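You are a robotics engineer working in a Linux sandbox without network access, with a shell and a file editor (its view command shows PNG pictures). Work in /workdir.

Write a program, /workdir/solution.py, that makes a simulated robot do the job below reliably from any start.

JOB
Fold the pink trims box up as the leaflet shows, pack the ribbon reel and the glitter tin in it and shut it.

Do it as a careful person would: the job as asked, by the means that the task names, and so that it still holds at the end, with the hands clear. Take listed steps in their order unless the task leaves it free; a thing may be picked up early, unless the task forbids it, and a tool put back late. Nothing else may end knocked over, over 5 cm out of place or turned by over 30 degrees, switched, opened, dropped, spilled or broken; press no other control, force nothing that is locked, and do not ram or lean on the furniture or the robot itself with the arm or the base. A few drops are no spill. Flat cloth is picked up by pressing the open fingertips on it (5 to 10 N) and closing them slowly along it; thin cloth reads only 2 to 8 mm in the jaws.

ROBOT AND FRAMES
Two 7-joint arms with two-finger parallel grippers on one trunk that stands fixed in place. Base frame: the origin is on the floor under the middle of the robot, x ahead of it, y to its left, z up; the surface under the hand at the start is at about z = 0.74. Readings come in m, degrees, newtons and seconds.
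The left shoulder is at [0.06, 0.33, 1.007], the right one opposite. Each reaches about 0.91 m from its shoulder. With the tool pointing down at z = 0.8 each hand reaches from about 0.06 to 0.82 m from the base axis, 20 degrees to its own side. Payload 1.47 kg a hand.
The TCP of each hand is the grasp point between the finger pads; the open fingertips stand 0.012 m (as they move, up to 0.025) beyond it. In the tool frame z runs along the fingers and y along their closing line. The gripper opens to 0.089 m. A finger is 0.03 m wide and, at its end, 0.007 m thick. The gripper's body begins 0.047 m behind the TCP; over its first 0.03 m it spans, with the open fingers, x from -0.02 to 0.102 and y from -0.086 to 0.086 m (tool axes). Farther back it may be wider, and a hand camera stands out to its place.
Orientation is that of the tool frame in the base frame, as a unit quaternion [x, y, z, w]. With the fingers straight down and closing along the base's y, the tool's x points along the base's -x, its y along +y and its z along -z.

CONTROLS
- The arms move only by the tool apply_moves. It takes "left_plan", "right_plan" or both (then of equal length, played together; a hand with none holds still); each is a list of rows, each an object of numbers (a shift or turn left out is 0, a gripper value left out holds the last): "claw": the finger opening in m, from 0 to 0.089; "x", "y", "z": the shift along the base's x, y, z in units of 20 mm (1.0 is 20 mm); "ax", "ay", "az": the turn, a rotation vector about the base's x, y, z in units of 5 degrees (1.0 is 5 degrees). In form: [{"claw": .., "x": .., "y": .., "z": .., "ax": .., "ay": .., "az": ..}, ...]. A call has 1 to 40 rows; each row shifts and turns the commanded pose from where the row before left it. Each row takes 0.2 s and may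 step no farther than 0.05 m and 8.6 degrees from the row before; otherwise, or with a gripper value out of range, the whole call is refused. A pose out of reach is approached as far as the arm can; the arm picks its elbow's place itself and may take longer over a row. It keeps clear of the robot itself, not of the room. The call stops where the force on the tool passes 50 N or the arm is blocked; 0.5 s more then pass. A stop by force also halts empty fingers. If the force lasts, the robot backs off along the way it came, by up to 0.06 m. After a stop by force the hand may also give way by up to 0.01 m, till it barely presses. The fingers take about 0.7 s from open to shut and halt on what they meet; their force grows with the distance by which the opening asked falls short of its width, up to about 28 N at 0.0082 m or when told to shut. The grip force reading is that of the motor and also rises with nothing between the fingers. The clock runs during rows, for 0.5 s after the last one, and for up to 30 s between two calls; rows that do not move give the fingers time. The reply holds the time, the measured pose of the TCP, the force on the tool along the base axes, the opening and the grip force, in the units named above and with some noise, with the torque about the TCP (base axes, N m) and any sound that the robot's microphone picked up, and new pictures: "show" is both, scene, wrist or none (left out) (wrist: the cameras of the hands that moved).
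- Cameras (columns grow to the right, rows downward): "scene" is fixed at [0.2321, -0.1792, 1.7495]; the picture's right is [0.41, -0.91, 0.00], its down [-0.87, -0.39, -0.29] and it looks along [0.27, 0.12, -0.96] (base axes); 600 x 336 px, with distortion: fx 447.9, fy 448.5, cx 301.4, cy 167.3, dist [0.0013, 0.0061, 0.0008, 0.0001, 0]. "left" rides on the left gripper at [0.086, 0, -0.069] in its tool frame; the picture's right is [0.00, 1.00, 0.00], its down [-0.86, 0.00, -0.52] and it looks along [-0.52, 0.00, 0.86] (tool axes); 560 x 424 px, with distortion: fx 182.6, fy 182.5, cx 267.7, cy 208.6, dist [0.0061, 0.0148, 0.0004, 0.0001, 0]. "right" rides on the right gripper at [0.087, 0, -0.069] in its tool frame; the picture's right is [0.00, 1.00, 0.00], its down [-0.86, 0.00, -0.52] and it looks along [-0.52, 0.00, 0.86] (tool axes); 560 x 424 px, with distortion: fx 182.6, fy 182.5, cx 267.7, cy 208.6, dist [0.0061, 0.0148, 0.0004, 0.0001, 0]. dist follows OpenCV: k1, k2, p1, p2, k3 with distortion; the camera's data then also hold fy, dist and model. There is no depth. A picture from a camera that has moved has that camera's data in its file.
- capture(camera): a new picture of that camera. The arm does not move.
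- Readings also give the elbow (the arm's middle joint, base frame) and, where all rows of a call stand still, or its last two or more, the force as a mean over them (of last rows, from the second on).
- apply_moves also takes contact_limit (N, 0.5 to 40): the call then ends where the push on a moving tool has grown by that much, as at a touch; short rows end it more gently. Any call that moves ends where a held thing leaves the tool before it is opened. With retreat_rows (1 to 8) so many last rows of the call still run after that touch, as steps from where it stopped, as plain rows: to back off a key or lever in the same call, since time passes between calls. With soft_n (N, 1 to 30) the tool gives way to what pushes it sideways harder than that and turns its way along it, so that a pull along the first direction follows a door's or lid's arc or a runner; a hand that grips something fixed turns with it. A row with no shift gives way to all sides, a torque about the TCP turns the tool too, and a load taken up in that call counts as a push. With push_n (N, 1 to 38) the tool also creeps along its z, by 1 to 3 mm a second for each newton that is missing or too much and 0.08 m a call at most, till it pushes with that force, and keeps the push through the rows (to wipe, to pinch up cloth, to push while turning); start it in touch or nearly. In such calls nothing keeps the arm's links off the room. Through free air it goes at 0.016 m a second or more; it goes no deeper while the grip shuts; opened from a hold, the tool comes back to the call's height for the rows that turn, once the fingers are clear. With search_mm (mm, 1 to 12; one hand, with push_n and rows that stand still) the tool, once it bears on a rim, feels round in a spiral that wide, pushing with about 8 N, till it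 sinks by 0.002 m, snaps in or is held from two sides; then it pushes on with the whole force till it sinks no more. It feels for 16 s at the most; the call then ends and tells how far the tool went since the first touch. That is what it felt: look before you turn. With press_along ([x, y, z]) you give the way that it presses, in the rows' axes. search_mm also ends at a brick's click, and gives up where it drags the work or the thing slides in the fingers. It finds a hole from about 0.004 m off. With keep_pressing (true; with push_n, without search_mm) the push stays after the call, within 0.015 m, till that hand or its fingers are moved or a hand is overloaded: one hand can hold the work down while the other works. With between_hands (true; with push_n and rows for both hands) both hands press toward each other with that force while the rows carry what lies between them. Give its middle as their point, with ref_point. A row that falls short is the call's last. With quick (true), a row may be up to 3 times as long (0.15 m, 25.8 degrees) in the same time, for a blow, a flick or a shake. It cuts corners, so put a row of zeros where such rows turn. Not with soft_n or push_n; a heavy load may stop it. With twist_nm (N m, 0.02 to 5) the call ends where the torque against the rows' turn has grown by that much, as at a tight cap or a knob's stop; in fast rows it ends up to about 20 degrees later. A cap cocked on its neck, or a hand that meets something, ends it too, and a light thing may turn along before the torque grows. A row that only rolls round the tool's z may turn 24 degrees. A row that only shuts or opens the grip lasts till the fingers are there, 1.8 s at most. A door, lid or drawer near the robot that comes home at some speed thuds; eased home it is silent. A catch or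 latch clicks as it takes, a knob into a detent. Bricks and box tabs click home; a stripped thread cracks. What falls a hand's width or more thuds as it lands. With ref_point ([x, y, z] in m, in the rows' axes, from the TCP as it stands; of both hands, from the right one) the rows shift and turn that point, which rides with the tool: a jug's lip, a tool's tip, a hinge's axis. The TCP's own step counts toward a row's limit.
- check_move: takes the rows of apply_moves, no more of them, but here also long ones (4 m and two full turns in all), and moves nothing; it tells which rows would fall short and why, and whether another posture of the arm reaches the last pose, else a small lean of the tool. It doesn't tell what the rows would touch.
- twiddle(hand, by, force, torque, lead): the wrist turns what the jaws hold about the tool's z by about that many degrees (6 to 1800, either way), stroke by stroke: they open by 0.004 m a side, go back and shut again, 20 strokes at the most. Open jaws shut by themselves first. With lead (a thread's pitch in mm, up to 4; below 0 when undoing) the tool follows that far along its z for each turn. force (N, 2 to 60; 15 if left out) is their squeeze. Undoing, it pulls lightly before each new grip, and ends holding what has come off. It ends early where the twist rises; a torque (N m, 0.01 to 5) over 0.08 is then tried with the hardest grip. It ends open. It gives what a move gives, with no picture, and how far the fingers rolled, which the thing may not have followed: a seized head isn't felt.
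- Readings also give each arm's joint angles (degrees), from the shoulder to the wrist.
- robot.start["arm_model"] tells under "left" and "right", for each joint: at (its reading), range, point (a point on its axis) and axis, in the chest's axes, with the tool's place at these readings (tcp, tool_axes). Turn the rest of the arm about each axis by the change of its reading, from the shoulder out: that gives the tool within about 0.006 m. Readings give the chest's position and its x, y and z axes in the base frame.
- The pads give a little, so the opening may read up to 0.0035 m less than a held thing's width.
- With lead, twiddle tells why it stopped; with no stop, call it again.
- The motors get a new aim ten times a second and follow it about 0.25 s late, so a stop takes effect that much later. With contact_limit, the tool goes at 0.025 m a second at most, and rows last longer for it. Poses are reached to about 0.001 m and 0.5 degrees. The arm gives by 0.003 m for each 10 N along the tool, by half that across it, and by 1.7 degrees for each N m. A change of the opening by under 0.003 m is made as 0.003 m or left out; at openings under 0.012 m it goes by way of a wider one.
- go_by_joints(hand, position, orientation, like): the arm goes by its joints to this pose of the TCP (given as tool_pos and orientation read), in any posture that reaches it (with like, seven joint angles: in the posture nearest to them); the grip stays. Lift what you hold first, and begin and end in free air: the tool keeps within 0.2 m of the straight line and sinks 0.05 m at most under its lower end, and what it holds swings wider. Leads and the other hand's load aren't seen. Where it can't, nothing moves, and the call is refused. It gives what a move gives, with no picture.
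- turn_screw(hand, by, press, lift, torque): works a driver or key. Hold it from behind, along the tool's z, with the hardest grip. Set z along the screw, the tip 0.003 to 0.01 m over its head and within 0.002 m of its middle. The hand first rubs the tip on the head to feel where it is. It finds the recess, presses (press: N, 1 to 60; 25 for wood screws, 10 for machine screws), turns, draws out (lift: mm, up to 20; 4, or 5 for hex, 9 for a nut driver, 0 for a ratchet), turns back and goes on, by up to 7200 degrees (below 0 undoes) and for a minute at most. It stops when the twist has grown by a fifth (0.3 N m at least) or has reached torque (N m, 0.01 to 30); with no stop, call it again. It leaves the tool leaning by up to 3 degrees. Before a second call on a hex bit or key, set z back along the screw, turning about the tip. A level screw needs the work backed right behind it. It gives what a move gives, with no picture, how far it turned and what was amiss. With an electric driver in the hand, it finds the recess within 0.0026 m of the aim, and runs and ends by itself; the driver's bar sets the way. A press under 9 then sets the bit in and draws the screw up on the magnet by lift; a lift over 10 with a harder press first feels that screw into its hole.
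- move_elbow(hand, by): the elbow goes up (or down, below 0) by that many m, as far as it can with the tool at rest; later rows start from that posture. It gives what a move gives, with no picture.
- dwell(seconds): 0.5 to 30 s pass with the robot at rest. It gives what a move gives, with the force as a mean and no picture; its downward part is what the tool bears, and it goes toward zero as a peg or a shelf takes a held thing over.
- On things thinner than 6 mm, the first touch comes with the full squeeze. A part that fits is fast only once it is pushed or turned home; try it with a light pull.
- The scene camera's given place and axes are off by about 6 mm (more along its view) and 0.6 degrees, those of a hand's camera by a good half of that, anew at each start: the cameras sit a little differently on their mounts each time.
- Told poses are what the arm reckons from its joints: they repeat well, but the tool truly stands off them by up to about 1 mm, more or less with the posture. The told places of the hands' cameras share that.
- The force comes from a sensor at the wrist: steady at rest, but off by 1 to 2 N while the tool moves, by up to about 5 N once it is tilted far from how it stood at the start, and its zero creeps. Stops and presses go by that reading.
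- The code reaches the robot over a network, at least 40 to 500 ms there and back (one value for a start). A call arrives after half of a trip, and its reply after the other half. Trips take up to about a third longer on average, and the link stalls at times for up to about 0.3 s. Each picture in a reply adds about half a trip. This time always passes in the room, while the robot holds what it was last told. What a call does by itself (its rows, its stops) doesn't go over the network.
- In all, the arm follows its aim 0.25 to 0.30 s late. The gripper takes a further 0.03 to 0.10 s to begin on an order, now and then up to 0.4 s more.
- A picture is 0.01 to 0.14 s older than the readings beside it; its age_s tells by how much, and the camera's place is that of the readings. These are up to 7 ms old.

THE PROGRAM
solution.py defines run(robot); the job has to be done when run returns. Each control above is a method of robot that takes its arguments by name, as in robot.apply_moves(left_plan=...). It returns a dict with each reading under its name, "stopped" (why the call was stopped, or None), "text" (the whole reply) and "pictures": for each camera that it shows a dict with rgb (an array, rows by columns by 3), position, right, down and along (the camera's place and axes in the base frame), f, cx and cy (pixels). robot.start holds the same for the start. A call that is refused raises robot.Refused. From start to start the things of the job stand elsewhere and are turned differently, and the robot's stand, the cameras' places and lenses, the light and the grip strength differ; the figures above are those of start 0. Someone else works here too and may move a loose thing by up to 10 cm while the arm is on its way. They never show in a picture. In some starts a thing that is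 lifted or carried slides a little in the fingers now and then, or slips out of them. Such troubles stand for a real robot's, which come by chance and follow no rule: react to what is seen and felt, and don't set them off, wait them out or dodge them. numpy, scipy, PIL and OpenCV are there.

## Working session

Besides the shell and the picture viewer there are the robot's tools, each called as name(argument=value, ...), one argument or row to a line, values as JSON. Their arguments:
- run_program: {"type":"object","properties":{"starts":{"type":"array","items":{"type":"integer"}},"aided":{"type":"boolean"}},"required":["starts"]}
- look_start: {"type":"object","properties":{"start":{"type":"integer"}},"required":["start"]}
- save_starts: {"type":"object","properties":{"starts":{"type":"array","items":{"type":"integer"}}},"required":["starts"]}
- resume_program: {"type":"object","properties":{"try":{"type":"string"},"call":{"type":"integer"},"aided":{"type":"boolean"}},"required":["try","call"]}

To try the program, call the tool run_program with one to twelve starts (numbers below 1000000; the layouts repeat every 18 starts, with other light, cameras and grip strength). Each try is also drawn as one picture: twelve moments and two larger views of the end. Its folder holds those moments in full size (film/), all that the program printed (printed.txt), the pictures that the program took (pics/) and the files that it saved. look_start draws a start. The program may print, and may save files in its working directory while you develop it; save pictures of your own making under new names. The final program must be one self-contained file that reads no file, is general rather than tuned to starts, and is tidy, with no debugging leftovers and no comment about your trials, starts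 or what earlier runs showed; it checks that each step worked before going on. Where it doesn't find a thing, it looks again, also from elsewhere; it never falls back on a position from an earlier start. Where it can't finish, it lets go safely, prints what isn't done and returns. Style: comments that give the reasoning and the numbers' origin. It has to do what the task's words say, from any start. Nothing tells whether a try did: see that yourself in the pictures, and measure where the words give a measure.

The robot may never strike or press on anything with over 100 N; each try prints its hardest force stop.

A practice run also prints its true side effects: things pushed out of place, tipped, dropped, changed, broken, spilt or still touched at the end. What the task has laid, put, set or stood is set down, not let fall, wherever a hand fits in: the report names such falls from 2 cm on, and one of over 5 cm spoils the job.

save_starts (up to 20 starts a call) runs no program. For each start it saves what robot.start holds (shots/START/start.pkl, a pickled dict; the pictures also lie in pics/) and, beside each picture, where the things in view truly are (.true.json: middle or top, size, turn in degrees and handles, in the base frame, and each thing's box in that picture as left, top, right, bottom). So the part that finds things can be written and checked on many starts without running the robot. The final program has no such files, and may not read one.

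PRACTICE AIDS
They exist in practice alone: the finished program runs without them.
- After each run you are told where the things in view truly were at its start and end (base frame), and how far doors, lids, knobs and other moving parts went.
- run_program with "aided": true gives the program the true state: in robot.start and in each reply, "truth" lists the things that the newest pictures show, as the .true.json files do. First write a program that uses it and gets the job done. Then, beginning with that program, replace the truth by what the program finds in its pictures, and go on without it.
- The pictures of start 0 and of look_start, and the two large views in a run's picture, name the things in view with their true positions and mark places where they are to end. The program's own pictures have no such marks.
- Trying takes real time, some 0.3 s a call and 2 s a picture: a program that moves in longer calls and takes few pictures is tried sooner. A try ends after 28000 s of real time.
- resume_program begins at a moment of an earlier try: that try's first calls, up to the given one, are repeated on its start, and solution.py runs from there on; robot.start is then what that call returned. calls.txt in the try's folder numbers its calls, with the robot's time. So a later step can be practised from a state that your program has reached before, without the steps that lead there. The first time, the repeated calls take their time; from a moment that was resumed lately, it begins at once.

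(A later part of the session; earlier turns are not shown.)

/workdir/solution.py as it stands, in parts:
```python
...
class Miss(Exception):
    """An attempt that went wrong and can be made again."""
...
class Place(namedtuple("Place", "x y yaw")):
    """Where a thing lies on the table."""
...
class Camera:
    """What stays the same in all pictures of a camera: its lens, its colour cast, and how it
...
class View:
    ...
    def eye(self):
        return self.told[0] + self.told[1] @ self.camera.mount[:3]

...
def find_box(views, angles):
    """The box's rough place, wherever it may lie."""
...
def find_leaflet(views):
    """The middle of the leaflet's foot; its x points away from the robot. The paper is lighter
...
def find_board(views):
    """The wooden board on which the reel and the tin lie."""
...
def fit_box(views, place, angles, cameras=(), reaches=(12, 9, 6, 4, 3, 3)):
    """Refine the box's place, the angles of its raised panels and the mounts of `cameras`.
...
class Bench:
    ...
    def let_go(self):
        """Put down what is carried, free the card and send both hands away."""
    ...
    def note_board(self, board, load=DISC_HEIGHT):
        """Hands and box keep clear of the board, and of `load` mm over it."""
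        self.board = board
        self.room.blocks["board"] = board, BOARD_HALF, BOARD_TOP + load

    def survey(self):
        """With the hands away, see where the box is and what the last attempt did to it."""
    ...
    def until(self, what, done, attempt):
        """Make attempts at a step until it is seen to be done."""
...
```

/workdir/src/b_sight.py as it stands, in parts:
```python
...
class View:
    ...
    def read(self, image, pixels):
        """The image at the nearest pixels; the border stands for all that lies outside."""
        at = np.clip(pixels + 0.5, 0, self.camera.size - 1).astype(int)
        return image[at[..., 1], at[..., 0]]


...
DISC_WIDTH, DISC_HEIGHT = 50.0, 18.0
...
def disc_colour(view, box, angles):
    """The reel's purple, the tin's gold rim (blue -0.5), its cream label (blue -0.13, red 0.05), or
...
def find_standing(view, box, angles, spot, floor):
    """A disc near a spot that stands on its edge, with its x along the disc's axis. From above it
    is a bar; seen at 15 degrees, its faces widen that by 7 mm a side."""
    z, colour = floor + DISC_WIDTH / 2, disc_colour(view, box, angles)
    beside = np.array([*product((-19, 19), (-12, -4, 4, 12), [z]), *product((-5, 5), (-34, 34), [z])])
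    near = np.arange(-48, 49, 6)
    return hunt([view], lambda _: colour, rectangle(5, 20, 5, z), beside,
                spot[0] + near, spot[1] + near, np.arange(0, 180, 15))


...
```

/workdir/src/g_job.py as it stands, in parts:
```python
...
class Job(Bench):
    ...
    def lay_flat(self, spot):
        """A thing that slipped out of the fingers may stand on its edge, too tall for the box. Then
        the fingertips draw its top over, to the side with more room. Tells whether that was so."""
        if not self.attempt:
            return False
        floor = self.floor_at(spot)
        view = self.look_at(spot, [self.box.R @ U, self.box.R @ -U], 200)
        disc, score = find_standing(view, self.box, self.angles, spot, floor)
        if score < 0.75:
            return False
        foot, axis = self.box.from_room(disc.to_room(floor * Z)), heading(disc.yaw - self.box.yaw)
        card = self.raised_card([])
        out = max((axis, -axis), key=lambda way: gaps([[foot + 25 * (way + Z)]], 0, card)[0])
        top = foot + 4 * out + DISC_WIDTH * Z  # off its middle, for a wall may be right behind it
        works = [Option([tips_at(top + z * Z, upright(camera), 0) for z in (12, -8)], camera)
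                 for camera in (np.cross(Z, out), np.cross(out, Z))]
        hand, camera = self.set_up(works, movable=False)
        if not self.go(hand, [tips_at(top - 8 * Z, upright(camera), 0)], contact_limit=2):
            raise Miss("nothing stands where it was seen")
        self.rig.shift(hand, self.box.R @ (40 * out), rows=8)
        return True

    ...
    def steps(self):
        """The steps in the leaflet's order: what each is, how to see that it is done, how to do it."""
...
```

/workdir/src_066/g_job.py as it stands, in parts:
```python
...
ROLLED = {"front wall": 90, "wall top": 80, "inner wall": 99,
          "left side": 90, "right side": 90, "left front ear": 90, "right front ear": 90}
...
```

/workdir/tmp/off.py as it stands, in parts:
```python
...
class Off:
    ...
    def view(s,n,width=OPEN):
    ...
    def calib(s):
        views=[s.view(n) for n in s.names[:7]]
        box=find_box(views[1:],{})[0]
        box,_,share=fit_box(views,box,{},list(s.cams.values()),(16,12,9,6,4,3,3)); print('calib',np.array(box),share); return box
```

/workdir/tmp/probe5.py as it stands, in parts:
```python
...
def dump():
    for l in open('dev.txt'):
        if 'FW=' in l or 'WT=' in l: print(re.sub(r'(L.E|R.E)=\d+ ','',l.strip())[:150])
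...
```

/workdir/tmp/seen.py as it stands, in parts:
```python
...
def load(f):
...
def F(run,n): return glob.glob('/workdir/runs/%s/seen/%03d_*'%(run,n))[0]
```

```bash
cd /workdir; sed -i 's|key=lambda way: gaps(\[\[foot + 25 \* (way + Z)\]\], 0, card)\[0\])|key=lambda way: np.linalg.norm(foot + 25 * (way + Z) - card, axis=1).min())|' src/g_job.py; grep -n "out = max" src/g_job.py; python tmp/build.py tmp/final_120.py; cd tmp; cat > o571.py <<'E'
from off import *
import pickle
o=Off('119_start571',571); box=o.calib()
views=[o.view(n) for n in o.names[:7]]
A={**ROLLED,'left back ear':93,'right back ear':93,'left lid wing':95,'right lid wing':95,'lid flap':77}
vs=[o.view('423_scene'),o.view('425_right')]
b=find_box(vs,A)[0]; b,F,share=fit_box(vs,b,A); print(np.array(b),share,F)
leaf=find_leaflet(views); board=find_board(views); print(leaf,board)
pickle.dump(dict(box=tuple(map(float,b)),angles={k:float(v) for k,v in F.items()},leaf=tuple(map(float,leaf[0])),board=tuple(map(float,board[0])),cams={n:(c.mount,c.grey) for n,c in o.cams.items()}),open('s571.pkl','wb'))
for n in ['428_right','432_right','445_left','457_left','461_left']:
    v=o.view(n); print(n,v.eye().round(),find_standing(v,b,F,np.array([474,40,0.]),0),find_standing(v,b,F,np.array([480,165,0.]),6)[1])
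for n in ['412_left','416_left']:
    v=o.view(n); print(n,find_standing(v,b,F,np.array([542,99,0.]),6)[1],find_standing(v,b,F,np.array([480,165,0.]),6)[1])
E
python o571.py; cd ..; cat > tmp/wrap.py <<'E'


def run(robot):
    import pickle
    class Proxy:
        start = {**pickle.load(open('/workdir/shots/571/start.pkl', 'rb')), **robot.start}
        def __getattr__(self, name): return getattr(robot, name)
    s = pickle.load(open('/workdir/tmp/s571.pkl', 'rb'))
    job = Job(Proxy())
    for n, (m, g) in s['cams'].items():
        c = job.rig.cameras[n] = Camera(n, pickle.load(open('/workdir/shots/571/start.pkl', 'rb'))['pictures'][n]); c.mount, c.grey = m, g
    job.box, job.angles = Place(*s['box']), s['angles']
    job.room.leaflet = Place(*s['leaf']); job.note_board(Place(*s['board'])); job.room.table_front = 330; job.rig.clicks = 2
    job.survey()
    inner = find_standing
    def spy(*a):
        r = inner(*a); print('standing', a[3].round(), r, flush=True); return r
    globals()['find_standing'] = spy
    what, done, attempt = job.steps()[-3]
    def later():
        job.attempt += 1
        attempt()
    try:
        job.until(what, done, later)
    except GiveUp as e:
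        print(e)
    job.let_go()
E
cat tmp/final_120.py tmp/wrap.py > solution.py
```

```text
255:        out = max((axis, -axis), key=lambda way: np.linalg.norm(foot + 25 * (way + Z) - card, axis=1).min())
1940 lines
calib [ 447.6 -209.5  173.8] 0.9878444084278768
[450.3 -64.3 179.6] 0.9833795013850416 {'front wall': np.float64(87.61279908252033), 'wall top': np.float64(81.996854075665), 'inner wall': np.float64(97.00115846560021), 'left side': np.float64(88.65642771135751), 'right side': np.float64(89.61112442241634), 'left front ear': np.float64(89.996522389016), 'right front ear': np.float64(90.0), 'left back ear': np.float64(93.01396902790695), 'right back ear': np.float64(90.5599318103073), 'left lid wing': np.float64(99.1413395657171), 'right lid wing': np.float64(98.55783960615905), 'lid flap': np.float64(76.6602694720784)}
(Place(x=np.float64(651.5625), y=np.float64(-120.625), yaw=np.float64(5.763221153846154)), np.float64(0.7214168607503518)) (Place(x=np.float64(511.6666666666667), y=np.float64(131.5), yaw=np.float64(42.65625)), np.float64(0.9348408812774188))
428_right [541. 196. 259.] (Place(x=np.float64(480.78322784810126), y=np.float64(30.871835443037973), yaw=np.float64(104.67958860759494)), np.float64(0.691991999745369)) 0.7986397929489613
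432_right [564.  13. 195.] (Place(x=np.float64(479.54030539772725), y=np.float64(20.77645596590909), yaw=np.float64(88.8028231534091)), np.float64(1.0)) 0.8578723321358362
445_left [545.  75. 257.] (Place(x=np.float64(478.1484375), y=np.float64(18.1796875), yaw=np.float64(88.8046875)), np.float64(0.9967730094989141)) 0.8360861241817474
457_left [579. 136. 257.] (Place(x=np.float64(470.53125), y=np.float64(17.3125), yaw=np.float64(142.03125)), np.float64(0.7155093451340994)) 0.831646112104257
461_left [538.  52. 191.] (Place(x=np.float64(480.1207264957265), y=np.float64(17.507478632478634), yaw=np.float64(96.40625)), np.float64(1.0)) 0.9009260858098666
412_left 0.6800491412480673 0.8423707336187363
416_left 0.8194353207945824 0.8194353207945824
```

```bash
cd /workdir; python - <<'E'
p='src/b_sight.py'; s=open(p).read()
old='''    z, colour = floor + DISC_WIDTH / 2, disc_colour(view, box, angles)
'''
new='''    z = floor + DISC_WIDTH / 2
    # The gaps that print and rims leave in a lying disc's colour are filled, or it would pass for a bar.
    colour = cv2.morphologyEx(disc_colour(view, box, angles), cv2.MORPH_CLOSE, np.ones((7, 7)))
'''
assert old in s; s=s.replace(old,new); open(p,'w').write(s)
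p='src/g_job.py'; s=open(p).read()
old='''            raise Miss("nothing stands where it was seen")
'''
new='''            return False  # nothing is that tall there
'''
assert old in s; s=s.replace(old,new)
s=s.replace("        if score < 0.75:\n            return False\n        foot","        if score < 0.85:\n            return False\n        foot")
open(p,'w').write(s)
E
cd tmp; python o571.py | tail -7; cd ..; python tmp/build.py tmp/final_120.py; cat tmp/final_120.py tmp/wrap.py > solution.py
```

```text
428_right [541. 196. 259.] (Place(x=np.float64(491.32934508816123), y=np.float64(27.250472292191436), yaw=np.float64(59.968120277078086)), np.float64(0.6658617854118347)) 0.6666666666666666
432_right [564.  13. 195.] (Place(x=np.float64(479.9744318181818), y=np.float64(19.259943181818183), yaw=np.float64(83.75)), np.float64(1.0)) 0.6666666666666667
445_left [545.  75. 257.] (Place(x=np.float64(480.60069444444446), y=np.float64(19.24861111111111), yaw=np.float64(83.67013888888889)), np.float64(0.9932205379009247)) 0.6970034390687944
457_left [579. 136. 257.] (Place(x=np.float64(486.8732142857143), y=np.float64(22.798214285714284), yaw=np.float64(81.66964285714286)), np.float64(0.7075030033787092)) 0.6627830018599828
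461_left [538.  52. 191.] (Place(x=np.float64(479.0677668539326), y=np.float64(17.48367275280899), yaw=np.float64(97.42231390449439)), np.float64(0.9977377528945605)) 0.6666666666666667
412_left 0.6666666666666666 0.6666666666666667
416_left 0.6666666666666666 0.665786400437355
1942 lines
```

resume_program(
  try="119_start571",
  call=381,
  aided=false,
)

```text
start 571: the program ran to its end; ended at 1004 s after 64 calls; force stops 0; side effects: none; picture: runs/121_start571/film.png
truly, at the start (base frame, m): pink trims box middle [0.448, -0.21, 0.741], turned 174.0 degrees; ribbon reel middle [0.542, 0.099, 0.755], turned 43.0 degrees; pink trims box inside top [0.448, -0.212, 0.743], turned 174.0 degrees; glitter tin middle [0.48, 0.165, 0.754], turned 43.0 degrees; pink trims box back wall middle [0.437, -0.308, 0.741], turned to -0.0 degrees (shut 90.0, open 0.0); pink trims box lid middle [0.427, -0.4, 0.741], turned to 0.0 degrees (shut 90.0, open 0.0); pink trims box left back ear middle [0.554, -0.32, 0.741], turned to 0.0 degrees (shut 90.0, open 0.0); pink trims box left lid wing middle [0.532, -0.415, 0.741], turned to 0.0 degrees (shut 90.0, open 0.0); ribbon board middle [0.511, 0.132, 0.743], turned 43.0 degrees; pink trims box right back ear middle [0.32, -0.293, 0.741], turned to 0.0 degrees (shut 90.0, open 0.0); pink trims box right lid wing middle [0.32, -0.391, 0.741], turned to 0.0 degrees (shut 90.0, open 0.0); pink trims box lid flap middle [0.417, -0.488, 0.741], turned to 0.0 degrees (shut 90.0, open 0.0); pink trims box left side middle [0.566, -0.223, 0.741], turned to -0.0 degrees (shut 90.0, open 0.0); pink trims box right side middle [0.331, -0.197, 0.741], turned to -0.0 degrees (shut 90.0, open 0.0); pink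 trims box inner wall middle [0.466, -0.053, 0.741], turned to 0.0 degrees (shut 90.0, open 0.0); pink trims box wall top middle [0.463, -0.083, 0.741], turned to -0.0 degrees (shut 90.0, open 0.0)
truly, at the end (base frame, m): pink trims box middle [0.452, -0.065, 0.741], turned 179.0 degrees; ribbon reel middle [0.414, -0.066, 0.752], turned -46.0 degrees; pink trims box inside top [0.451, -0.067, 0.743], turned 179.0 degrees; glitter tin middle [0.48, 0.165, 0.754], turned 43.0 degrees; pink trims box lid flap middle [0.448, -0.328, 0.763], turned to 77.0 degrees (shut 90.0, open 0.0); ribbon board middle [0.511, 0.132, 0.743], turned 43.0 degrees; pink trims box right lid wing middle [0.365, -0.258, 0.761], turned to 98.9 degrees (shut 90.0, open 0.0); pink trims box wall top middle [0.452, 0.003, 0.795], turned to 82.5 degrees (shut 90.0, open 0.0); pink trims box front wall middle [0.452, 0.007, 0.768], turned to 89.5 degrees (shut 90.0, open 0.0); pink trims box inner wall middle [0.452, 0.0, 0.769], turned to 96.6 degrees (shut 90.0, open 0.0); pink trims box lid middle [0.449, -0.256, 0.742], turned to 0.0 degrees (shut 90.0, open 0.0)
truly, parts that move: pink trims box back wall turns from 90 (shut) to 0 (open) degrees: -0 at the start, -0.5 to 0.1 on the way, 0 at the end; pink trims box lid turns from 90 (shut) to 0 (open) degrees: 0 at the start, -0.1 to 0.2 on the way, 0 at the end; pink trims box left back ear turns from 90 (shut) to 0 (open) degrees: 0 at the start, 0 to 161.5 on the way, 93.5 at the end; pink trims box left lid wing turns from 90 (shut) to 0 (open) degrees: 0 at the start, 0 to 172 on the way, 99 at the end; pink trims box right back ear turns from 90 (shut) to 0 (open) degrees: 0 at the start, 0 to 155.5 on the way, 89.6 at the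 end; pink trims box right lid wing turns from 90 (shut) to 0 (open) degrees: 0 at the start, 0 to 172 on the way, 98.9 at the end; pink trims box lid flap turns from 90 (shut) to 0 (open) degrees: 0 at the start, 0 to 130.2 on the way, 77 at the end; pink trims box left side turns from 90 (shut) to 0 (open) degrees: -0 at the start, -0 to 129.9 on the way, 88.8 at the end
standing [491.  19.   0.] (Place(x=np.float64(477.02394578313255), y=np.float64(22.152560240963854), yaw=np.float64(88.50338855421687)), np.float64(1.0))
standing [482.  58.   0.] (Place(x=np.float64(476.96468091963783), y=np.float64(58.83154275891696), yaw=np.float64(166.92999301675977)), np.float64(0.359446156769991))
While trying to pack the ribbon reel: the ribbon reel is not where it was.
standing [483.  59.   0.] (Place(x=np.float64(482.1452464788732), y=np.float64(66.06954225352112), yaw=np.float64(134.61047535211267)), np.float64(0.37356136863430345))
```

```bash
cd /workdir; cp tmp/final_120.py solution.py; awk 'length>120' solution.py; grep -nE "Dev\.|SAY|truth|#DEV|open\(|pickle" solution.py; python -c "import solution; print('ok')"; diff tmp/final_117.py solution.py; python - <<'E'
import cv2,glob,numpy as np,os
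d='runs/121_start571/pics/'
ns=sorted(os.path.basename(f)[:-4] for f in glob.glob(d+'*.png'))[-20:]
ims=[]
for n in ns:
    im=cv2.resize(cv2.imread(d+n+'.png'),(400,300)); cv2.putText(im,n,(3,14),0,0.5,(0,255,255),1); ims.append(im)
while len(ims)%5: ims.append(np.zeros_like(ims[0]))
cv2.imwrite('m3.png',np.vstack([np.hstack(ims[i:i+5]) for i in range(0,len(ims),5)]))
E
```

```text
ok
576a577,588
> def find_standing(view, box, angles, spot, floor):
>     """A disc near a spot that stands on its edge, with its x along the disc's axis. From above it
>     is a bar; seen at 15 degrees, its faces widen that by 7 mm a side."""
>     z = floor + DISC_WIDTH / 2
>     # The gaps that print and rims leave in a lying disc's colour are filled, or it would pass for a bar.
>     colour = cv2.morphologyEx(disc_colour(view, box, angles), cv2.MORPH_CLOSE, np.ones((7, 7)))
>     beside = np.array([*product((-19, 19), (-12, -4, 4, 12), [z]), *product((-5, 5), (-34, 34), [z])])
>     near = np.arange(-48, 49, 6)
>     return hunt([view], lambda _: colour, rectangle(5, 20, 5, z), beside,
>                 spot[0] + near, spot[1] + near, np.arange(0, 180, 15))
> 
> 
1740c1752,1754
<             self.stow(name, self.box.to_room(fallen[0]), np.vstack([packed, fallen[1:]]), DISC_WIDTH + 16)
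---
>             spot = self.box.to_room(fallen[0])
>             if not self.lay_flat(spot):
>                 self.stow(name, spot, np.vstack([packed, fallen[1:]]), DISC_WIDTH + 16)
1746c1760,1783
<             self.stow(name, spot, [*packed, *rest], DISC_WIDTH + 26)
---
>             if not self.lay_flat(spot):
>                 self.stow(name, spot, [*packed, *rest], DISC_WIDTH + 26)
> 
>     def lay_flat(self, spot):
>         """A thing that slipped out of the fingers may stand on its edge, too tall for the box. Then
>         the fingertips draw its top over, to the side with more room. Tells whether that was so."""
>         if not self.attempt:
>             return False
>         floor = self.floor_at(spot)
>         view = self.look_at(spot, [self.box.R @ U, self.box.R @ -U], 200)
>         disc, score = find_standing(view, self.box, self.angles, spot, floor)
>         if score < 0.85:
>             return False
>         foot, axis = self.box.from_room(disc.to_room(floor * Z)), heading(disc.yaw - self.box.yaw)
>         card = self.raised_card([])
>         out = max((axis, -axis), key=lambda way: np.linalg.norm(foot + 25 * (way + Z) - card, axis=1).min())
>         top = foot + 4 * out + DISC_WIDTH * Z  # off its middle, for a wall may be right behind it
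>         works = [Option([tips_at(top + z * Z, upright(camera), 0) for z in (12, -8)], camera)
>                  for camera in (np.cross(Z, out), np.cross(out, Z))]
>         hand, camera = self.set_up(works, movable=False)
>         if not self.go(hand, [tips_at(top - 8 * Z, upright(camera), 0)], contact_limit=2):
>             return False  # nothing is that tall there
>         self.rig.shift(hand, self.box.R @ (40 * out), rows=8)
>         return True
```

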